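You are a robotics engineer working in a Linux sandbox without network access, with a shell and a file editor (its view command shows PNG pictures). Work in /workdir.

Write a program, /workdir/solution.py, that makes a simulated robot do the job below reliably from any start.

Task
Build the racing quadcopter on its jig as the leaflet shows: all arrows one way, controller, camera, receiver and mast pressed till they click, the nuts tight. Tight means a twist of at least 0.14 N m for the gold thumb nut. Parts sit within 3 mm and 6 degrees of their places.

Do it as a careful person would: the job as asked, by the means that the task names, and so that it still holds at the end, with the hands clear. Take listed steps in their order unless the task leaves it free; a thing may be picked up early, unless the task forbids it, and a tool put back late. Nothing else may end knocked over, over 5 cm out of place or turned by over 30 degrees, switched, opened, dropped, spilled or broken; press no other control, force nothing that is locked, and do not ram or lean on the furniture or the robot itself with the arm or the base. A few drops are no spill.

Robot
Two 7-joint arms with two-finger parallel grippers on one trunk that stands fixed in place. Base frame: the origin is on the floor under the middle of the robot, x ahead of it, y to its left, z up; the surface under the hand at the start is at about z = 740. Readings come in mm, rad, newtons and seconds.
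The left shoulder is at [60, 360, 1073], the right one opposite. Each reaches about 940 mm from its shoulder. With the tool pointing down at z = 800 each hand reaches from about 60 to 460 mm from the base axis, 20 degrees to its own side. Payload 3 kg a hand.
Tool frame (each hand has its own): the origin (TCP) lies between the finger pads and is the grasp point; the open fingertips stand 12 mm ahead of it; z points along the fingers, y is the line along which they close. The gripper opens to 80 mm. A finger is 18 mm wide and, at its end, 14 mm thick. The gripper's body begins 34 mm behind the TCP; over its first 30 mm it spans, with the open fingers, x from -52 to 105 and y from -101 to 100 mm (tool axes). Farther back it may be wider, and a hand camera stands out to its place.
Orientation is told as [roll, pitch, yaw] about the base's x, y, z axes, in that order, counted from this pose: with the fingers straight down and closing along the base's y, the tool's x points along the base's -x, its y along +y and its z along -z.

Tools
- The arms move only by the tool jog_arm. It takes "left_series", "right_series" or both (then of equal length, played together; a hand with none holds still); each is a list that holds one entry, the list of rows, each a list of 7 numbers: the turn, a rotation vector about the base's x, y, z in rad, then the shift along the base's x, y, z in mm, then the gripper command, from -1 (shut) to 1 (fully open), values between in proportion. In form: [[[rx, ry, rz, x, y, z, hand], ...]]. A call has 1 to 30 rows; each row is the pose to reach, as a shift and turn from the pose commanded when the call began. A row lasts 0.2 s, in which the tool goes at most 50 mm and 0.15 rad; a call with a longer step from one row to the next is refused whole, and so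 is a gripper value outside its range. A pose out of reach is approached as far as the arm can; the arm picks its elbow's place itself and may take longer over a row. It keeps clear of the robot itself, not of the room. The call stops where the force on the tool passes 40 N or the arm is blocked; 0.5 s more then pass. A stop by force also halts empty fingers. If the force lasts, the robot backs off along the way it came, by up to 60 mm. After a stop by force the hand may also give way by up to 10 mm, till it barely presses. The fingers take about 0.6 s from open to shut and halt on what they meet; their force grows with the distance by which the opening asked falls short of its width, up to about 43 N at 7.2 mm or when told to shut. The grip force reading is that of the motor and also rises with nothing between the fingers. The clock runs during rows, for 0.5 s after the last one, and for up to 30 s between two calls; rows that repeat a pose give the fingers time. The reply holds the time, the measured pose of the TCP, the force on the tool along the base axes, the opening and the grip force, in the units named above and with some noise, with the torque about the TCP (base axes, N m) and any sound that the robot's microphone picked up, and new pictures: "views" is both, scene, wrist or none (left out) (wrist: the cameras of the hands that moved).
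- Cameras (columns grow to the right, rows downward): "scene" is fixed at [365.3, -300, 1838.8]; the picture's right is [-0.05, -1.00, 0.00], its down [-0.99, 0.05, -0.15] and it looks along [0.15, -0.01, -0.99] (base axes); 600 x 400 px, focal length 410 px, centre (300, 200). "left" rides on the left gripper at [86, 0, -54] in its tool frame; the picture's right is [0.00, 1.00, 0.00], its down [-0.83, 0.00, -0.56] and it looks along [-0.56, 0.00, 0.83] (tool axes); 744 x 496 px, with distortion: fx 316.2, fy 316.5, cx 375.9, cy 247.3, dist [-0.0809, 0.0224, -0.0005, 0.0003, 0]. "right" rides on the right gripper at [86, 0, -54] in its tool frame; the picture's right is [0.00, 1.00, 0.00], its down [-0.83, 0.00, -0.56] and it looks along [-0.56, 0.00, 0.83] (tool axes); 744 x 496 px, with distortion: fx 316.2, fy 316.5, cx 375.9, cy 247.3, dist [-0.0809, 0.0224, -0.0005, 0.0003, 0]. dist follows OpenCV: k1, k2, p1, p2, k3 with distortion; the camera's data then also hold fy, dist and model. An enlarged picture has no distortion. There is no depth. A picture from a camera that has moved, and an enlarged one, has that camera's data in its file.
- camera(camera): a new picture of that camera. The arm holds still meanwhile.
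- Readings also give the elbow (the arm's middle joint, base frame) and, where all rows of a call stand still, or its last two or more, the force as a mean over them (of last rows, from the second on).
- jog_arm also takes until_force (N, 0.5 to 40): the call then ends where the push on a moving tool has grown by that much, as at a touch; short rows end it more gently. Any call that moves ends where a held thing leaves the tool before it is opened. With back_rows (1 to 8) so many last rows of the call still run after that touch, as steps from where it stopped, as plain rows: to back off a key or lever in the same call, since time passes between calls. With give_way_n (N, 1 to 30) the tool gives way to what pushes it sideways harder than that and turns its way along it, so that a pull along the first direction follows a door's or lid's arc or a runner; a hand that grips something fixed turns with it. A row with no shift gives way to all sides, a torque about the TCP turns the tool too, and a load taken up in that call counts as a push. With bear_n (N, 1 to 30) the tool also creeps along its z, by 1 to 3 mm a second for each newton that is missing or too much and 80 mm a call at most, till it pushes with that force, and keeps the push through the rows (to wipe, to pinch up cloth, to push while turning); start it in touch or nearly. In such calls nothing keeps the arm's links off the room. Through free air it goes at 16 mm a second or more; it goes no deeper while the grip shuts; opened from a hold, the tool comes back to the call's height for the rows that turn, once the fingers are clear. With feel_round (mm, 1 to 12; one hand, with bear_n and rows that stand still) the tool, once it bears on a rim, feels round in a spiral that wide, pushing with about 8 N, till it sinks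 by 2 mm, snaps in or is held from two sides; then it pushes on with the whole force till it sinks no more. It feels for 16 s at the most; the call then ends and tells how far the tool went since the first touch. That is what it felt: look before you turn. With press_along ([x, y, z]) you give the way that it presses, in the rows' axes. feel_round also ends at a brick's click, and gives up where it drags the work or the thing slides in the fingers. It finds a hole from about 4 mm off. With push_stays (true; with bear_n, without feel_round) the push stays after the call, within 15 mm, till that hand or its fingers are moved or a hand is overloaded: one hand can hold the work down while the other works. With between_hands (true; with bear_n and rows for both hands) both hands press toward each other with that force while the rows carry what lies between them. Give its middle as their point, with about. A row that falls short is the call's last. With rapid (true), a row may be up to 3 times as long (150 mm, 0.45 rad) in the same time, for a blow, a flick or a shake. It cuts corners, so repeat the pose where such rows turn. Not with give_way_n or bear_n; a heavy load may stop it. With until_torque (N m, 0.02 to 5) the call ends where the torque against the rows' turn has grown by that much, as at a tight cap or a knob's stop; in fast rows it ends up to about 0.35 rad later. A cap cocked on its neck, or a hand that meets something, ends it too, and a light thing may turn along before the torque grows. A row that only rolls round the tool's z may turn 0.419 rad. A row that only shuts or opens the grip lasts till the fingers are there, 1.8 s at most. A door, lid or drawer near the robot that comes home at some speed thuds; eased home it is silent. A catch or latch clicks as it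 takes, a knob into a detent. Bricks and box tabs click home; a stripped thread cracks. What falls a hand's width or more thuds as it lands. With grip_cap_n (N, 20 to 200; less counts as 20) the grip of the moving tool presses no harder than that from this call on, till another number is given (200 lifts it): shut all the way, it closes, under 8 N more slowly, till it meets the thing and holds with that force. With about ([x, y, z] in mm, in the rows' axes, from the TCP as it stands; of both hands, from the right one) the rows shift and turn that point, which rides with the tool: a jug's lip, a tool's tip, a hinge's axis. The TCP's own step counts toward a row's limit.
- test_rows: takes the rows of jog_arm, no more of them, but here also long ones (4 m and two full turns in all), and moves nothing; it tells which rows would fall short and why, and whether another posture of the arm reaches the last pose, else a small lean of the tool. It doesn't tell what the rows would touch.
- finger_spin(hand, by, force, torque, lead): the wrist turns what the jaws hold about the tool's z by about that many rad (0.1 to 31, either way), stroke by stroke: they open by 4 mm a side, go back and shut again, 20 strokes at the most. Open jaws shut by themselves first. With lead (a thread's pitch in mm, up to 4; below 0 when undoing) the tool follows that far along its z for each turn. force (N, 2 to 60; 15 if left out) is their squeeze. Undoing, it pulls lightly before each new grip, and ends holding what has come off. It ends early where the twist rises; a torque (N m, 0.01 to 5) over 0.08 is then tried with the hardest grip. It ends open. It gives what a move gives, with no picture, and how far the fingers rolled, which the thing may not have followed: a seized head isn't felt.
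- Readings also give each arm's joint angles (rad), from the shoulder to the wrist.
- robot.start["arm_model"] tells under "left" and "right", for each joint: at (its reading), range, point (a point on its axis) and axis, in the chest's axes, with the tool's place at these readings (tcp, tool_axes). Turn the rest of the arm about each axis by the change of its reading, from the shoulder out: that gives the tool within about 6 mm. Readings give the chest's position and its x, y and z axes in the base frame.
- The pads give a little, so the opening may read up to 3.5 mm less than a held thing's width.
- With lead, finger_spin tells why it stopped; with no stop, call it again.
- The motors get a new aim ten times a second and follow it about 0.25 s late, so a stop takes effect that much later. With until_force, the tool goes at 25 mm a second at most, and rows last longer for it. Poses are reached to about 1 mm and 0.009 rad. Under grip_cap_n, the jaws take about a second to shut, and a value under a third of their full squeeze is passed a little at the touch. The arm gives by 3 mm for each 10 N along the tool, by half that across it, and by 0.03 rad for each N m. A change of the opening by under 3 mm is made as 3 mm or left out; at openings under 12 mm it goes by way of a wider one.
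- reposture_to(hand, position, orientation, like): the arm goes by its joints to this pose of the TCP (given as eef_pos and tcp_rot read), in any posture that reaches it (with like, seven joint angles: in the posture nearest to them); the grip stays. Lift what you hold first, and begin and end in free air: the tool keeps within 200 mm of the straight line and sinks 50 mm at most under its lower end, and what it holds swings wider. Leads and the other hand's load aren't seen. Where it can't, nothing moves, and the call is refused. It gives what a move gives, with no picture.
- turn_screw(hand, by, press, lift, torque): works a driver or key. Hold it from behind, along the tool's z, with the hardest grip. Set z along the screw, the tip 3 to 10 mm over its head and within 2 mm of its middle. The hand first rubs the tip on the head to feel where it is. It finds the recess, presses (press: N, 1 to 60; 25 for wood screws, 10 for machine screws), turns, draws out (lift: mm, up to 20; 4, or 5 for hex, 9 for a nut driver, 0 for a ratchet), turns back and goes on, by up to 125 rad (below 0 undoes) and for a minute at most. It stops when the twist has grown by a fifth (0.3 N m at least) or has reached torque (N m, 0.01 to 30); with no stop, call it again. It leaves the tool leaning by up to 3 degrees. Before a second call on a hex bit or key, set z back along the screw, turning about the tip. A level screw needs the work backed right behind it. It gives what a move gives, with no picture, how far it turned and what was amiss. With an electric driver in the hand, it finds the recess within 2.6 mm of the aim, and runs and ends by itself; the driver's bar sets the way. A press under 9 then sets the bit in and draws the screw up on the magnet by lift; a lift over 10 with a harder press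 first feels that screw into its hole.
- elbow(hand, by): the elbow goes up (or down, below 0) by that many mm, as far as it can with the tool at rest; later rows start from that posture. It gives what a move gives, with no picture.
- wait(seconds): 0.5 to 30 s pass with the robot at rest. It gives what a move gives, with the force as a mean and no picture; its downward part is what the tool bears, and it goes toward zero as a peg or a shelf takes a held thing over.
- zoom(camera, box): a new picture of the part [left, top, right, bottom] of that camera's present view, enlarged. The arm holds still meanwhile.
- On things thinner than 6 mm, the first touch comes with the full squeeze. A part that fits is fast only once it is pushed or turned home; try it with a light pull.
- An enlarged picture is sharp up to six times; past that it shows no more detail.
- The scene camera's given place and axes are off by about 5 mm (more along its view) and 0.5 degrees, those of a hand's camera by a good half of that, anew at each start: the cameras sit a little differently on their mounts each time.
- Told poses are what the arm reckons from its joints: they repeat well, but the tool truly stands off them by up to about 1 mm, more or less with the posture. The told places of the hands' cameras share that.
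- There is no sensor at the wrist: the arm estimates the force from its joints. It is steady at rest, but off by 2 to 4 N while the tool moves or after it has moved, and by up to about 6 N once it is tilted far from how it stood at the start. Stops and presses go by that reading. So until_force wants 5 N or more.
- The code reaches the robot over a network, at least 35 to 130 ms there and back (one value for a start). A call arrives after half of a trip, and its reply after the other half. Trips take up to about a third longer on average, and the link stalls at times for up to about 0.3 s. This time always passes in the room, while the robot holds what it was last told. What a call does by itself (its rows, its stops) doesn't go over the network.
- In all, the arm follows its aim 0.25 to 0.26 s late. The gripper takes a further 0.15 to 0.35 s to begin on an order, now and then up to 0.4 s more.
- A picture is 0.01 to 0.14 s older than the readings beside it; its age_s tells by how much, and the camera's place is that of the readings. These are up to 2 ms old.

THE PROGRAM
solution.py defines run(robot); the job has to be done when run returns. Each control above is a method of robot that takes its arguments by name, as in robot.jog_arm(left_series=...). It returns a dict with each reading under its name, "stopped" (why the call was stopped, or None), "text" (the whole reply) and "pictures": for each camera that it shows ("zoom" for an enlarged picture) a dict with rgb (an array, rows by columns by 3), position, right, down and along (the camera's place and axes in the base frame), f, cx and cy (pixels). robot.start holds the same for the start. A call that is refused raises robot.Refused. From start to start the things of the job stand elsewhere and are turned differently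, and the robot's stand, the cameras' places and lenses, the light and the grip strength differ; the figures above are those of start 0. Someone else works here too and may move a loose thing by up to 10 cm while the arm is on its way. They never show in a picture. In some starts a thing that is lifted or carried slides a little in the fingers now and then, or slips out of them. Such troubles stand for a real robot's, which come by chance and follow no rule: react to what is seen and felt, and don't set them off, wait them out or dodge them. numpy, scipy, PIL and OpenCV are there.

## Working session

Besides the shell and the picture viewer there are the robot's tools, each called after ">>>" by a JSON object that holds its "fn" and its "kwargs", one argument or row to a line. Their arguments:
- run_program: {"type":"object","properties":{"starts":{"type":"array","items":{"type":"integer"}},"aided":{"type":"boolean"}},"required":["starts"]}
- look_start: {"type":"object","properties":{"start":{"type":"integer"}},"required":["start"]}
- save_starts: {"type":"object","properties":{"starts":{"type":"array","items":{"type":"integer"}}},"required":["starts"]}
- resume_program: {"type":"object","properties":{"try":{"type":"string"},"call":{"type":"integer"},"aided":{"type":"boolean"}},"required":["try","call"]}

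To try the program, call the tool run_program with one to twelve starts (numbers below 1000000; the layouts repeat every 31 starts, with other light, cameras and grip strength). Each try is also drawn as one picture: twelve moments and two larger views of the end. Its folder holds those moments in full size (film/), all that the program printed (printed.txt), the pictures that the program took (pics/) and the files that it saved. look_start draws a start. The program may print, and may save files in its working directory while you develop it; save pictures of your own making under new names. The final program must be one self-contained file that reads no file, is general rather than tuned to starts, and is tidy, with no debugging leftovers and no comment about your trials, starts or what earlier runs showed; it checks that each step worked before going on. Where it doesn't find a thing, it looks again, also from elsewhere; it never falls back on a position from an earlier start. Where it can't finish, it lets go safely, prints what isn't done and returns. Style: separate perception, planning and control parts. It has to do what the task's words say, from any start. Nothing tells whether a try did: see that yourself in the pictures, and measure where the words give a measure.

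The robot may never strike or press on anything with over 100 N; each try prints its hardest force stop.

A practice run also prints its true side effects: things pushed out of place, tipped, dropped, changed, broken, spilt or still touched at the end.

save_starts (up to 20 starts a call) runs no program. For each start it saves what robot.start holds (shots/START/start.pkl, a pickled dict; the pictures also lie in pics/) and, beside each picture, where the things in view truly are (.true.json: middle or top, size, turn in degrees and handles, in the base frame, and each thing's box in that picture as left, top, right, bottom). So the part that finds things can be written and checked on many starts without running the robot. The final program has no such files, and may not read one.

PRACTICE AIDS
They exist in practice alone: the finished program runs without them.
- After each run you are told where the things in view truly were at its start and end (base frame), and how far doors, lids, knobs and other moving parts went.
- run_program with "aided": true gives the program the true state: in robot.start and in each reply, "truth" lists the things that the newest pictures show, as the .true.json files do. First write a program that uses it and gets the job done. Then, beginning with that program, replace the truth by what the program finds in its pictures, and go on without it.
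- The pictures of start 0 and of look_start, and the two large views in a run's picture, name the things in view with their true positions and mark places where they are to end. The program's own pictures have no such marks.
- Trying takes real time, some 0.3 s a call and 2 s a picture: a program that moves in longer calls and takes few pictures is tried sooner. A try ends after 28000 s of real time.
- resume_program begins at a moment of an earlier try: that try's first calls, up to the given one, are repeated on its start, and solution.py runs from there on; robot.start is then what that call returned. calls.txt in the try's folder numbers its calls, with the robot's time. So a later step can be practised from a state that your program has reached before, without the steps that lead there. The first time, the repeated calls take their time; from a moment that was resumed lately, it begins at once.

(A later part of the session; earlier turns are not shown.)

```bash
cd /workdir && cat src/j_*.py
```

```text
# =====================================================================================
# Control, part 2: the job
# =====================================================================================

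TABLE_LEVEL = 740.0  # roughly; the jig's pictures tell it better
PARKS = {"left": shift(360, 520, 1000) @ TOOL_DOWN, "right": shift(380, -380, 990) @ TOOL_DOWN}
STATIONS = {  # for each round of looking: the camera's place from the jig, how steeply it looks down, and its turn
    "right": [[(-220, -230, 80, 0), (30, -240, 65, 0), (10, 0, 65, 0), (-220, 30, 80, 0)],
              [(-280, -120, 88, 0), (-100, -240, 75, -35), (90, -230, 58, -20), (-90, 60, 75, 20)]],
    "left": [[(-220, 390, 80, 0), (-110, 220, 68, 0), (10, 400, 65, 0)],
             [(-270, 280, 88, 0), (-100, 430, 75, -25), (70, 330, 58, 0)]]}
NUT_TORQUE, CLICK_FORCE = 0.22, 33.0


class Unfinished(Exception):
    """The job cannot go on."""


def turn_between(start, end):
    return abs(wrap(heading_of(end) - heading_of(start)))


class Job:
    def __init__(self, robot):
        self.robot, self.world = robot, World(TABLE_LEVEL)
        log.world = self.world  #dev
        self.left, self.right = self.hands = Hand(robot, "left"), Hand(robot, "right")
        self.planners = {hand: Planner(self.world, hand.arm, other.arm.balls(other.arm.posture(PARKS[other.side])))
                         for hand, other in (self.hands, self.hands[::-1])}
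        self.working = None

    # ---- moving about

    def travel(self, hand, pose, onward=()):
        """Takes the hand to a pose in free air, with the other one out of the way. Returns whether it got there."""
        if self.working not in (None, hand):
            self.park(self.working)
        self.working = hand
        self.lift_clear(hand)
        if abs(hand.joints[2]) > 0.3:
            hand.use("elbow", by=200)
        rows = self.planners[hand].route(hand.pose, hand.joints, pose, max(hand.width, hand.opening), hand.load, onward)
        stopped = hand.follow(rows) if rows else "no route"
        if stopped:  #dev
            log.say("travel", hand.side, stopped, pose[:3, 3].round())  #dev
        return not stopped

    def lift_clear(self, hand, least=0.0):
        above = self.planners[hand].hover(hand.pose, hand.width, hand.load, least)
        if above[2, 3] > hand.pose[2, 3] + 0.5:
            hand.follow(leg(hand.pose, above))

    def park(self, hand):
        if not self.travel(hand, PARKS[hand.side]):
            hand.go(raised(hand.pose, 100))
            if not self.travel(hand, PARKS[hand.side]):
                raise Unfinished(f"the {hand.side} arm finds no way back")
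        self.working = None

    def look_from(self, hand, place, elevation, yaw=0.0, leeway=180):
        """A picture from that place of the camera, or from so much nearer; None if the hand cannot get there."""
        pose = turn(z=yaw) @ turn(y=elevation + np.arcsin((TOOL_DOWN @ hand.mount)[2, 2])) @ TOOL_DOWN
        back = unit((hand.arm.shoulder - place) * [1, 1, 0])
        for distance in range(0, leeway + 1, 20):
            pose[:3, 3] = place + distance * back - pose[:3, :3] @ hand.mount[:3, 3]
            if self.planners[hand].reaches(pose) and self.planners[hand].headroom([pose], FULLY_OPEN, None)[0] < 0:
                hand.opening = FULLY_OPEN
                if self.travel(hand, pose):
                    hand.hold_still()
                    return hand.look()
        return None

    def look_at(self, place, count=2):
        """Up to so many pictures of a place on the table, from different sides."""
        views, bearings = [], []
        tall = [thing for thing in self.world.things if thing.high[2] > place[2] + 35]
        for hand in sorted(self.hands, key=lambda hand: norm((place - hand.arm.shoulder)[:2]) - 150 * (hand is self.working)):
            ahead = np.arctan2(*(place - hand.arm.shoulder)[1::-1])
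            for elevation, aside in itertools.product((68, 56, 44), (-20, 20, 0, -50, 50)):
                bearing = ahead + aside * DEG
                eye = place - apply(turn(z=bearing) @ turn(y=elevation * DEG), (250, 0, 0))
                hidden = any(thing.shape.hides(apply(inverse(thing.pose), [place + 15 * UP]), apply(inverse(thing.pose), eye), 8)[0]
                             for thing in tall if norm((thing.middle - place)[:2]) > thing.shape.radius / 2)
                if len(views) < count and not hidden and all(abs(bearing - other) > 0.3 for other in bearings):
                    view = self.look_from(hand, eye, elevation * DEG, bearing, 0)
                    views, bearings = (views + [view], bearings + [bearing]) if view else (views, bearings)
            if views:
                break
        return views

    def tour(self, hand, number):
        """Pictures of the hand's side of the table, each with the tool's pose."""
        shots = []
        for x, y, elevation, yaw in STATIONS[hand.side][number % 2]:
            view = self.look_from(hand, self.world.jig.middle + [x, y, 330], elevation * DEG, yaw * DEG)
            shots += [(hand.pose, view)] if view else []
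        return shots

    # ---- finding things

    def find_jig(self):
        views, ahead = [], self.right.arm.shoulder * [1, 1, 0] + [440, 140, self.world.level + 340]
        self.world.jig = Thing("jig", shift(*ahead[:2] + [150, 0], self.world.level), 1.0)
        for y in (0, 170, -130):
            views += filter(None, [self.look_from(self.right, ahead + [0, y, 0], 65 * DEG)])
            entry = find_wooden("jig", views, self.world.level, self.world.jig.middle)
            log("jig", entry.pose[:3, 3], entry.score)  #dev
            if entry.score > 0.55:
                return self.world.jig.put(entry.pose, 1.0)
        raise Unfinished("the jig is not to be seen")

    def survey(self):
        """Finds the jig, sets the cameras right by it and by the fingers, and then finds everything else."""
        world = self.world
        for hand in self.hands:
            hand.go(PARKS[hand.side])
        self.find_jig()
        world.things.append(world.jig)
        shots, finger_views = [], []
        for number, hand in enumerate((self.left, self.right)):
            own = self.tour(hand, 0)
            finger_view, score = mount_from_fingers(hand.look(apply(hand.pose, FINGERS.corners * 1.1)), hand.pose)
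            log("fingers", hand.side, round(score, 2), step_between(hand.mount, finger_view.camera))  #dev
            hand.mount, hand.neutral = finger_view.camera, table_colour([view.rgb for _, view in own])
            finger_views.append(finger_view)
            shots += [(number, tool, view) for tool, view in own]
        views = [view for _, _, view in shots]

        def remount():
            for number, tool, view in shots:
                view.camera, view.neutral, view.mask = tool @ self.hands[number].mount, self.hands[number].neutral, None

        remount()
        pose = find_wooden("jig", views, world.level, world.jig.middle).pose
        mounts, pose, score = calibrate([hand.mount for hand in self.hands], finger_views, shots, pose)
        log("calibrated", round(score, 2), pose[:3, 3], yaw_of(pose) / DEG, [step_between(h.mount, m) * [1, 1, 1, 1e3, 1e3, 1e3] for h, m in zip(self.hands, mounts)])  #dev
        self.left.mount, self.right.mount = mounts
        world.jig.put(flat(*pose[:3, 3], yaw_of(pose)), 0.3)
        world.level = pose[2, 3]
        remount()
        find_everything(world, views)
        log.dump(world)  #dev
        log("missing", KIT - Counter(thing.kind for thing in world.things), [(t.kind, t.middle.round()) for t in world.things if t.kind not in KIT], world.walls)  #dev

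    def search(self, kind, near=None):
        """Looks for a part until one more of its kind is known: round the place given, at doubtful finds, all over."""
        world, missing = self.world, self.world.missing(kind)
        if near is not None:
            self.take_stock(self.look_at(near), [kind])
        for number in (1, 0, None):
            for _ in range(3):
                hint = max((hint for hint in world.hints if hint.kind == kind), key=lambda hint: hint.score, default=None)
                if hint and world.missing(kind) >= missing:
                    place = apply(hint.pose, SHAPES[kind].middle)
                    self.take_stock(self.look_at(place), [kind])
                    world.hints = [other for other in world.hints if norm(other.pose[:3, 3] - hint.pose[:3, 3]) > 40]
            if world.missing(kind) < missing or number is None:
                return
            self.take_stock([view for hand in self.hands[::-1] for _, view in self.tour(hand, number)], SEARCH_ORDER)

    def take_stock(self, views, kinds):
        """Forgets the parts that are no longer where they were, and looks for them and for these kinds."""
        gone = [thing for thing in self.world.loose() if missed_in(views, thing, self.world)]
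        log("stock", kinds[:2], "gone", [thing.kind for thing in gone])  #dev
        self.world.things = self.world.others(*gone)
        kinds = {*kinds, *(thing.kind for thing in gone)}
        find_parts(self.world, views, [kind for kind in SEARCH_ORDER if kind in kinds], fallen=True)

    def lose(self, thing, near):
        log.say("lost", thing.kind, near.round())  #dev
        self.world.things = self.world.others(thing)
        self.search(thing.kind, near)

    def inspect(self, hand, thing):
        """Measures a part, and those beside it, from close by. Returns whether it is still there."""
        view = hand.look(apply(shift(*thing.middle), box(-1, 1, -1, 1, 0, 0) * 38).tolist()
                         + apply(thing.pose, thing.shape.corners * 1.15).tolist())
        pose, score = close_fit(self.world, thing, thing.pose, view)
        log("inspect", thing.kind, round(score, 2), step_between(thing.pose, pose) * [1, 1, 1, 57, 57, 57])  #dev
        if score < SURE:
            return False
        thing.put(pose, 0.4)
        for other in self.world.loose():
            if other.doubt > 1 and norm(other.middle - thing.middle) < 60 + other.shape.radius:
                if view.sees(apply(other.pose, other.shape.points)).mean() > 0.7:
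                    pose, score = close_fit(self.world, other, other.pose, view)
                    if score > SURE + 0.1:
                        other.put(pose, 0.8)
        return True

    # ---- choosing how to handle a part

    def seat_poses(self, seat, load, width, start):
        """The (tool pose, opening to let go) pairs with which the right hand can seat the load, best first."""
        options = seat_options(self.world, seat, load, width)
        options.sort(key=lambda option: option[0] + 0.1 * turn_between(start, option[1]) + 0.15 * abs(heading_of(option[1])))
        return ((pose, opening) for _, pose, opening in options if self.planners[self.right].reaches(pose))

    def direct_grasps(self, thing, seat, options):
        for grasp in options:
            if grasp.firm and self.planners[self.right].reaches(grasp.pose):
                load = Load(thing, inverse(grasp.pose) @ thing.pose)
                if next(self.seat_poses(seat, load, grasp.pinch.width, grasp.pose), None):
                    yield grasp

    def set_downs(self, hand, load, width, start):
        """Tool poses at which to let go of the load so that it is nearer to being seated, each with the part's rest."""
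        world, thing = self.world, load.thing
        opening, things = min(width + 9, FULLY_OPEN), world.others(thing)
        seat = next(seat for seat in SEATS if seat.kind == thing.kind and not world.occupant(seat))
        spots = free_spots(world, thing, [hand.arm.shoulder, self.right.arm.shoulder])
        for (turns, _, pose, rest), spot in itertools.product(releases(world.level, load, opening)[:2], spots):
            ahead = heading_of(start) - heading_of(pose @ inverse(load.hold))
            frames = np.array([flat(*spot, 0, ahead + k * np.pi / 6) for k in sorted(range(-6, 6), key=abs)])
            tools = frames @ pose @ inverse(load.hold)
            outline_points = placed(frames @ raised(rest, world.level), part_points(thing.kind))
            free = (world.heights(outline_points[..., :2], ROOMY, things).max(1) < world.level + 1)
            free &= (world.clutter_at(outline_points) > world.level + 1).mean(1) < 0.1
            free &= (finger_rise(world, tools, opening, things, WIDE) < 0.6) & (palm_rise(world, tools, things) < 0.6)
            for frame, tool in zip(frames[free], tools[free]):
                if self.planners[hand].reaches(tool):
                    then = Thing(thing.kind, frame @ raised(rest, world.level), 1.0)
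                    if turns or self.could_seat(then, seat, things):
                        yield tool, then.pose

    def open_way(self, hand, grasp):
        planner = self.planners[hand]
        viewpoint, above = planner.viewpoint(grasp), planner.hover(grasp.pose, grasp.opening, None)
        return all(pose is not None and planner.reaches(pose) for pose in (viewpoint, above))

    def could_seat(self, thing, seat, things):
        return any(self.open_way(self.right, grasp) for grasp in self.direct_grasps(thing, seat, grasps(self.world, thing, things)))

    def plan(self, thing, seat, hands):
        """How to take a part: (hand, grasp, whether it can go straight to the seat), or None."""
        options = grasps(self.world, thing, self.world.others(thing))

        def effort(hand, grasp):
            return grasp.cost + 0.25 * turn_between(hand.pose, grasp.pose) + 0.1 * abs(heading_of(grasp.pose))

        if seat and self.right in hands:
            for grasp in self.direct_grasps(thing, seat, sorted(options, key=lambda grasp: effort(self.right, grasp))):
                if self.open_way(self.right, grasp):
                    return self.right, grasp, True
        ranked = []
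        for hand, grasp in itertools.product(hands, options):
            if self.planners[hand].reaches(grasp.pose):
                load = Load(thing, inverse(grasp.pose) @ thing.pose)
                for turns, cost, _, _ in releases(self.world.level, load, grasp.opening)[:1]:
                    ranked.append((10 * turns + cost + effort(hand, grasp) + 0.3 * (hand is self.left), hand, grasp, load))
        for _, hand, grasp, load in sorted(ranked, key=lambda entry: entry[0])[:12]:
            if self.open_way(hand, grasp) and next(self.set_downs(hand, load, grasp.pinch.width, grasp.pose), None):
                return hand, grasp, False
        return None

    def in_the_way(self, thing):
        """A loose part that lies on this one or keeps the hand from it, or None."""
        near = sorted((other for other in self.world.loose() if other is not thing),
                      key=lambda other: thing.shape.gaps(apply(inverse(thing.pose) @ other.pose, other.shape.points)).min())
        tall = [other for other in near if other.high[2] > self.world.level + 40 and norm(other.middle - thing.middle) < 190]
        for count in (1, 2, 3):
            for group in itertools.combinations(dict.fromkeys(near[:4] + tall), count):
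                if any(self.planners[hand].reaches(grasp.pose) for hand in self.hands
                       for grasp in grasps(self.world, thing, self.world.others(thing, *group))):
                    return group[0]
        return None

    # ---- handling a part

    def take(self, thing, seat):
        """Picks a part up. Returns (hand, whether it can go straight to the seat), or None."""
        hand, grasp, _ = self.plan(thing, seat, self.hands) or (None, None, None)
        if hand is None:
            return None
        planner = self.planners[hand]
        hand.opening = FULLY_OPEN
        if not self.travel(hand, planner.viewpoint(grasp)):
            return False
        hand.hold_still()
        if not self.inspect(hand, thing):
            self.lose(thing, thing.middle)
            return False
        _, grasp, direct = self.plan(thing, seat, [hand]) or (None, None, None)
        if grasp is None:
            return False
        log("take", thing.kind, hand.side, "direct" if direct else "relay", grasp.pinch.point, round(grasp.cost, 2), grasp.pose[:3, 3], round(tilt_of(grasp.pose @ TOOL_DOWN) / DEG), round(heading_of(grasp.pose) / DEG))  #dev
        above = planner.hover(grasp.pose, FULLY_OPEN, None)
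        if not self.travel(hand, above, leg(above, grasp.pose)):
            return False
        hand.grip(grasp.opening)
        grounded = finger_rise(self.world, grasp.pose[None], grasp.opening, self.world.others(thing))[0] > -1.5
        height = grasp.pose[2, 3]
        if hand.touch(raised(grasp.pose, 3), 5, 9, 0) or hand.touch(raised(grasp.pose, -4 * grounded), 1.5, 5, height + 1.5):
            if hand.pose[2, 3] > height + 2:
                log.say("bumped", thing.kind, (hand.pose - grasp.pose)[:3, 3])  #dev
                hand.go(above)
                self.take_stock([hand.look()], [])
                return False
            hand.creep(raised(hand.pose, 1.1), 2)
        elif grounded:
            hand.creep(grasp.pose, 2)
        load = centred(Load(thing, inverse(hand.pose) @ thing.pose), grasp)
        hand.grip(0.0)
        log("gripped", hand.width, grasp.pinch.width)  #dev
        if not -4.5 < hand.width - grasp.pinch.width < 2.5 or hand.width < 1:
            log.say("missed", thing.kind, hand.width)  #dev
            hand.grip(grasp.opening)
            hand.go(above)
            return False
        hand.load, hand.held_width = load, hand.width
        hand.creep(raised(hand.pose, 12), 4)
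        self.lift_clear(hand, 20)
        return (hand, direct) if self.check_load(hand) else False

    def check_load(self, hand, view=None):
        """Measures how the part lies in the fingers. If it is gone, looks for it and returns False."""
        thing = hand.load.thing
        if hand.width > hand.held_width - 4.5 and hand.width > 1:
            view = view or hand.look(apply(hand.pose @ hand.load.hold, thing.shape.corners * 1.3))
            load, score = held_fit(view, hand.pose, hand.load)
            hand.load = load if score > 0.35 else hand.load
            return True
        hand.load = None
        self.lose(thing, hand.pose[:3, 3] * [1, 1, 0] + self.world.level * UP)
        return False

    def let_go(self, hand, opening, pose, doubt):
        thing, hand.load = hand.load.thing, None
        hand.grip(opening)
        thing.put(pose, doubt)
        hand.creep(raised(hand.pose, 10), 4)
        self.lift_clear(hand)

    def set_down(self, hand):
        """Puts the load on a free spot of the table."""
        planner, width = self.planners[hand], hand.width + 1.5
        for tool, pose in itertools.islice(self.set_downs(hand, hand.load, width, hand.pose), 12):
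            above = planner.hover(tool, width, hand.load)
            log("set down", hand.load.thing.kind, pose[:3, 3], round(tilt_of(tool @ TOOL_DOWN) / DEG))  #dev
            if self.travel(hand, above, leg(above, tool)):
                hold = hand.load.hold
                if self.check_load(hand):
                    lowest = [apply(tool @ each, hand.load.thing.shape.corners)[:, 2].min() for each in (hold, hand.load.hold)]
                    hand.creep(raised(tool, lowest[0] - lowest[1] + 3), 4, until_force=7) or hand.creep(
                        raised(tool, lowest[0] - lowest[1] - 0.4), 1.2, until_force=6)
                    self.let_go(hand, min(width + 9, FULLY_OPEN), pose, 2.0)
                return
            if hand.width < hand.held_width - 4.5 and not self.check_load(hand):
                return
        raise Unfinished(f"there is no place to set the {hand.load.thing.kind} down")

    def seat_load(self, hand, seat):
        """Brings the load over its pins, lowers it onto them and makes it fast. Returns whether it is home."""
        world, planner, thing, width = self.world, self.planners[hand], hand.load.thing, hand.width + 1.5
        for tool, opening in itertools.islice(self.seat_poses(seat, hand.load, width, hand.pose), 6):
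            above = planner.hover(raised(tool, seat.entry), width, hand.load)
            if self.travel(hand, above, leg(above, tool)):
                break
            if hand.width < hand.held_width - 4.5 and not self.check_load(hand):
                return False
        else:
            self.set_down(hand)
            return False
        for attempt in range(4):
            hand.creep(raised(tool, seat.entry + 6), 5, until_force=9)
            hand.hold_still()
            corners = thing.shape.corners * 1.15
            view = hand.look(np.vstack([apply(hand.pose @ hand.load.hold, corners),
                                        apply(world.jig.pose @ seat.pose, np.vstack([corners, box(-35, 35, -35, 35, 0, 0)]))]))
            if not self.check_load(hand, view):
                return False
            home = build_fit(world, view.behind([(thing.shape, hand.pose @ hand.load.hold)])).pose @ seat.pose
            if seat.kind in ROUND:
                home = home @ turn(z=wrap(heading_of(hand.pose) - heading_of(home @ inverse(hand.load.hold))))
            tool = home @ inverse(hand.load.hold)
            for height in (4.0, 2.2, 0.8):
                hand.creep(raised(tool, seat.entry + height), 3)
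            log("  aligned", step_between(raised(tool, seat.entry), hand.pose) * [1, 1, 1, 57, 57, 57])  #dev
            hand.creep(raised(tool, seat.entry - 4), 1.0, until_force=6)
            log("  probed", step_between(raised(tool, seat.entry), hand.pose) * [1, 1, 1, 57, 57, 57], hand.force, hand.stopped)  #dev
            if hand.pose[2, 3] < tool[2, 3] + seat.entry - 2.2:
                break
            log.say("no entry", seat.kind)  #dev
        else:
            self.lift_clear(hand, 10)
            self.set_down(hand)
            return False
        if not hand.stopped:
            hand.creep(raised(tool, -2.5), 3, until_force=9)
        log("  down", step_between(tool, hand.pose) * [1, 1, 1, 57, 57, 57], hand.force, hand.stopped)  #dev
        if seat.fastening == "click":
            hand.creep(raised(tool, -14), 1.5, until_force=CLICK_FORCE - 6)
            log("  pressed", step_between(tool, hand.pose) * [1, 1, 1, 57, 57, 57], hand.force, hand.stopped)  #dev
        if seat.fastening == "thread":
            for _ in range(3):
                hand.use("finger_spin", by=25, force=15, torque=NUT_TORQUE, lead=0.8)
                log("  spun", step_between(tool, hand.pose)[:3], hand.text.replace("\n", " | ")[:300])  #dev
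                if hand.stopped:
                    break
        self.let_go(hand, opening, world.jig.pose @ seat.pose, 0.0)
        thing.seat = seat
        return True

    # ---- the order of work

    def fetch(self, thing, seat, depth=0):
        """One step toward seating a part or, with no seat, toward having it upright on a free spot."""
        cover = next((other for other in self.world.loose() if other is not thing and other.lies_on(thing)), None)
        taken = None if cover and depth < 2 else self.take(thing, seat)
        if taken is None:
            other = cover or self.in_the_way(thing)
            log.say("blocked", thing.kind, thing.middle.round(), other and other.kind)  #dev
            if other and depth < 3:
                self.fetch(other, None, depth + 1)
            else:
                raise Unfinished(f"the {thing.kind} cannot be reached")
        elif taken:
            hand, direct = taken
            return self.seat_load(hand, seat) if direct else self.set_down(hand)
        return False

    def clear_jig(self):
        for _ in range(12):
            on_jig = [thing for thing in self.world.loose() if thing.lies_on(self.world.jig) and thing.kind != SEATS[0].kind]
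            if not on_jig:
                return
            self.fetch(on_jig[0], None)
        raise Unfinished("the jig cannot be cleared")

    def fill(self, seat):
        home, tried = (self.world.jig.pose @ seat.pose)[:3, 3], Counter()
        for _ in range(12):
            if not self.world.loose(seat.kind):
                self.search(seat.kind)
            if not self.world.loose(seat.kind):
                raise Unfinished(f"no {seat.kind} is to be seen")
            thing = min(self.world.loose(seat.kind), key=lambda thing: norm(thing.middle - home) + 60 * tried[thing])
            tried[thing] += 1
            if self.fetch(thing, seat):
                log("SEATED", seat.kind)  #dev
                return
        raise Unfinished(f"the {seat.kind} does not go onto its place")

    def withdraw(self):
        for hand in self.hands:
            hand.opening = FULLY_OPEN
            if self.working is hand:
                self.park(hand)


def run(robot):
    job = Job(robot)
    try:
        job.survey()
        job.clear_jig()
        for seat in SEATS[:LIMIT]:
            job.fill(seat)
    except Unfinished as trouble:
        left = ", ".join(seat.kind for seat in SEATS[len(job.world.seated()):])
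        print(f"Stopped: {trouble}. Not fitted: {left}.")
    job.withdraw()
```

```bash
cd /workdir && cat src/c_*.py
```

```text
# =====================================================================================
# Perception, part 1: pictures, and fitting a shape's edges to them
# =====================================================================================

Fit = namedtuple("Fit", "pose score spread")


class View:
    """A picture with the pose of its camera (x right, y down, z ahead)."""

    def __init__(self, picture, camera, hiders=(), neutral=None):
        self.rgb = np.ascontiguousarray(picture["rgb"])
        self.focal = float(picture["f"]), float(picture.get("fy", picture["f"]))
        self.centre = float(picture["cx"]), float(picture["cy"])
        self.lens = [float(term) for term in picture.get("dist", np.zeros(5))]
        self.size = np.array(self.rgb.shape[1::-1])
        self.camera = camera
        self.hiders = list(hiders)
        self.neutral = neutral
        self.mask, self.cache = None, {}

    @property
    def eye(self):
        return self.camera[:3, 3]

    def pixels(self, local):
        """Where points given in the camera's frame show."""
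        depth = np.maximum(local[..., 2], 1e-3)
        x, y = local[..., 0] / depth, local[..., 1] / depth
        k1, k2, p1, p2, _ = self.lens
        if k1:
            r2 = np.minimum(x * x + y * y, 4)
            gain = 1 + r2 * (k1 + k2 * r2) + 2 * (p1 * y + p2 * x)
            x, y = x * gain + p2 * r2, y * gain + p1 * r2
        return np.stack([x * self.focal[0] + self.centre[0], y * self.focal[1] + self.centre[1]], -1)

    def project(self, points):
        return self.pixels((points - self.eye) @ self.camera[:3, :3])

    def cells(self, points):
        """The row and column at which each point shows, and whether it does; they are 0 where not."""
        pixels = self.project(points)
        columns = np.minimum(np.maximum(pixels[..., 0] + 0.5, 0), self.size[0] - 1).astype(np.intp)
        rows = np.minimum(np.maximum(pixels[..., 1] + 0.5, 0), self.size[1] - 1).astype(np.intp)
        return rows, columns, self.unhidden()[rows, columns]

    def sees(self, points):
        return self.cells(points)[2]

    def covered(self, bodies):
        """The pixels that these (shape, pose) pairs cover, as ones."""
        mask = np.zeros(self.size[::-1], np.uint8)
        for shape, pose in bodies:
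            for solid in shape.solids:
                local = apply(inverse(self.camera) @ pose, solid.rims)
                pixels = np.clip(self.pixels(local[local[:, 2] > 5]), -3000, 3000)
                if len(pixels) > 2:
                    cv2.fillConvexPoly(mask, cv2.convexHull(np.round(pixels).astype(np.int32)), 1)
        return mask

    def unhidden(self):
        """The pixels, short of the border, that nothing known to be in the way covers."""
        if self.mask is None:
            self.mask = cv2.dilate(self.covered(self.hiders), np.ones((5, 5), np.uint8), borderValue=1) == 0
        return self.mask

    def behind(self, bodies):
        """The same view with more things in the way."""
        other = copy.copy(self)
        other.hiders, other.mask = self.hiders + list(bodies), None
        return other

    def within(self, frame):
        """The same view, for poses that are given in that frame."""
        self.unhidden()
        other = copy.copy(self)
        other.camera = inverse(frame) @ self.camera
        return other

    def on_level(self, pixels, z):
        """Where the rays through these pixels meet the height z."""
        matrix = np.array([[self.focal[0], 0, self.centre[0]], [0, self.focal[1], self.centre[1]], [0, 0, 1]])
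        rays = cv2.undistortPoints(np.array(pixels, float).reshape(-1, 1, 2), matrix, np.array(self.lens))[:, 0]
        rays = at_height(rays, 1) @ self.camera[:3, :3].T
        return self.eye + rays * ((z - self.eye[2]) / np.minimum(rays[:, 2], -1e-3))[:, None]

    def scale(self, point):
        """Pixels to a millimetre at that point."""
        return self.focal[0] / max(apply(inverse(self.camera), point)[2], 20)

    def tones(self, blur):
        """The picture, smoothed, on a scale that gives edges in dark places their due."""
        if blur not in self.cache:
            smooth = cv2.GaussianBlur(self.rgb.astype(np.float32), (0, 0), blur)
            self.cache[blur] = np.sqrt((smooth + 4) / (self.rgb.mean() + 4)).astype(np.float32)
        return self.cache[blur]

    def edge_maps(self, reach):
        """For eight directions, how clear an edge lies within so many pixels, from 0 to 255."""
        key = ("edges", reach)
        if key not in self.cache:
            tones = self.tones(1.0)
            across, down = (cv2.Sobel(tones, cv2.CV_32F, *way, scale=1 / 8) for way in ((1, 0), (0, 1)))
            xx, xy, yy = ((a * b).sum(2) for a, b in ((across, across), (across, down), (down, down)))
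            strength = np.sqrt(xx + yy)
            ridge = np.maximum(strength - cv2.GaussianBlur(strength, (0, 0), 3.0) * 0.8, 0)
            clear = ridge / (ridge + 0.008)
            direction = np.arctan2(2 * xy, xx - yy)
            disc = cv2.getStructuringElement(cv2.MORPH_ELLIPSE, (2 * reach + 1,) * 2)
            maps = []
            for k in range(8):
                agree = np.clip(np.cos(direction - k * np.pi / 4) * 2.5 - 1.2, 0, 1)
                spread = cv2.dilate((clear * agree).astype(np.float32), disc)
                maps.append((255 * cv2.GaussianBlur(spread, (0, 0), 0.5 + 0.4 * reach)).astype(np.uint8))
            self.cache[key] = np.array(maps)
        return self.cache[key]

    def edge_offsets(self, pixels, normals, reach):
        """The likeliest edge across each pixel: its offset, strength, and whether it gets brighter."""
        span = int(np.ceil(1.5 * reach)) + 3
        steps = np.arange(-span, span + 1, dtype=np.float32)
        line = pixels[:, None] + steps[None, :, None] * normals[:, None]
        side = normals[:, None, ::-1] * [1, -1]
        profile = sum(cv2.remap(self.tones(0.8), (line + k * side).astype(np.float32), None, cv2.INTER_LINEAR,
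                                borderMode=cv2.BORDER_REPLICATE) for k in (-1.2, 0, 1.2)) / 3
        change = (profile[:, 2:] - profile[:, :-2]) / 2
        slope = norm(change)
        before, here, after = slope[:, :-2], slope[:, 1:-1], slope[:, 2:]
        peak = (here >= before) & (here > after)
        offset = steps[2:-2] + np.where(peak, (before - after) / np.minimum(2 * (before - 2 * here + after), -1e-9), 0)
        merit = peak * here / (here + 0.03) * np.exp(-0.5 * (offset / reach) ** 2)
        rows, best = np.arange(len(pixels)), merit.argmax(1)
        return offset[rows, best], (here * peak)[rows, best], np.sign(change[rows, best + 1].sum(1))


def outline(shape, pose, view, most):
    """The shape's edge points that show in the view: their indices, pixels and normals in the picture."""
    seen = shape.edges_seen(apply(inverse(pose), view.eye), most)
    seen = seen[view.sees(apply(pose, shape.points[seen]))]
    pixels = view.project(apply(pose, shape.points[seen]))
    along = unit(view.project(apply(pose, shape.points[seen] + 0.1 * shape.tangents[seen])) - pixels)
    return seen, pixels, along[:, ::-1] * [1, -1]


def align(sights, spreads, reaches, most=500):
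    """Finds the numbers that bring shapes' edges onto the edges in pictures.

    A sight is (shape, view, place), where place(numbers) is the shape's pose in the camera's frame.
    The numbers start at zero, and are expected to stay within their spreads. Each reach (mm) is one
    round of matching. Returns the numbers, the share of edge points that matched, and the covariance.
    """
    count = len(spreads)
    spreads = np.r_[spreads, 0.3]
    numbers = np.zeros(count + 1)
    for reach in reaches:
        matches = []
        for shape, view, place in sights:
            pose = view.camera @ place(numbers[:count])
            seen, pixels, normals = outline(shape, pose, view, most)
            if len(seen):
                window = float(np.clip(reach * view.scale(apply(pose, shape.middle)), 1.2, 25))
                offset, strength, polarity = view.edge_offsets(pixels, normals, window)
                matches.append((view, place, shape.points[seen], normals, (pixels * normals).sum(1) + offset,
                                strength, polarity, np.full(len(seen), window)))
        if not matches:
            return numbers[:count], 0.0, np.diag(spreads[:count] ** 2)

        def misses(trial):
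            return np.concatenate([(view.pixels(apply(place(trial[:count]), points)) * normals).sum(1)
                                   - found + trial[count] * polarity
                                   for view, place, points, normals, found, _, polarity, _ in matches])

        strength, window = (np.concatenate([match[k] for match in matches]) for k in (5, 7))
        trust = strength ** 2 / (strength ** 2 + 0.015 ** 2)
        miss = misses(numbers)
        slopes = np.stack([(misses(numbers + 1e-3 * step) - miss) * 1e3 for step in np.diag(spreads)], 1)
        change = np.zeros(count + 1)
        for tolerance in (1.0, 0.6, 0.4, 0.4):
            left = miss + slopes @ change
            weights = trust / (1 + (left / (tolerance * window)) ** 2) ** 2 / (0.8 + 0.2 * window) ** 2
            normal = slopes.T @ (slopes * weights[:, None]) + np.eye(count + 1)
            change = -np.linalg.solve(normal, slopes.T @ (weights * miss) + numbers / spreads)
        numbers = numbers + change * spreads
    matched = float(np.mean(trust / (1 + ((miss + slopes @ change) / window) ** 4)))
    covariance = np.linalg.inv(normal) * np.outer(spreads, spreads)
    return numbers[:count], matched, covariance[:count, :count]


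def refine(shape, pose, views, spreads, reaches=(1.5, 0.8, 0.4, 0.25, 0.25), most=500):
    """The pose near this one that fits best; spreads bound its shift and turn along the base's axes."""
    pivot = shift(*shape.middle)

    def changed(step):
        return moved(pose @ pivot, step) @ inverse(pivot)

    sights = [(shape, view, lambda step, back=inverse(view.camera): back @ changed(step)) for view in views]
    step, score, covariance = align(sights, np.array(spreads, float), reaches, most)
    return Fit(changed(step), score, np.sqrt(np.diag(covariance)))


def edge_scorer(shape, pose, views, most=160):
    """A function that tells how well the edges agree with the pictures, for each of many poses near this one."""
    middle, outlines = apply(pose, shape.middle), []
    for view in views:
        seen, _, normals = outline(shape, pose, view, most)
        outlines.append((view, shape.points[seen], np.round(np.arctan2(*normals.T[::-1]) * 8 / np.pi).astype(int) % 8))

    def scores(poses, reach):
        total = np.zeros(len(poses))
        for view, points, direction in outlines:
            maps = view.edge_maps(int(np.clip(round(reach * view.scale(middle)), 1, 9)))
            rows, columns, _ = view.cells(placed(poses, points))
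            total += maps[direction, rows, columns].sum(1)
        return total / 255 / max(sum(len(points) for _, points, _ in outlines), 25)

    return scores


def placed(poses, points):
    """The points in each of many poses."""
    return points @ poses[:, :3, :3].transpose(0, 2, 1) + poses[:, None, :3, 3]


def stepped(shape, pose, steps):
    """The poses after many steps, each a shift and a turn about the shape's middle."""
    middle = apply(pose, shape.middle)
    poses = np.tile(np.eye(4), (len(steps), 1, 1))
    spins = Rotation.from_rotvec(steps[:, 3:]).as_matrix()
    poses[:, :3, :3] = spins @ pose[:3, :3]
    poses[:, :3, 3] = spins @ (pose[:3, 3] - middle) + middle + steps[:, :3]
    return poses


def grid(*ranges):
    """All steps on a grid; each of six ranges is (extent, pitch), or 0 for none."""
    axes = [np.arange(-int(r[0] / r[1]), int(r[0] / r[1]) + 1) * r[1] if r else [0.0] for r in ranges]
    return np.array(list(itertools.product(*axes)))


def best_step(shape, pose, views, steps, reach):
    """The pose after the step that suits the pictures' edges best, and its score."""
    poses, scorer = stepped(shape, pose, steps), edge_scorer(shape, pose, views)
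    scores = np.concatenate([scorer(poses[first:first + 1000], reach) for first in range(0, len(poses), 1000)])
    return poses[scores.argmax()], scores.max()
```

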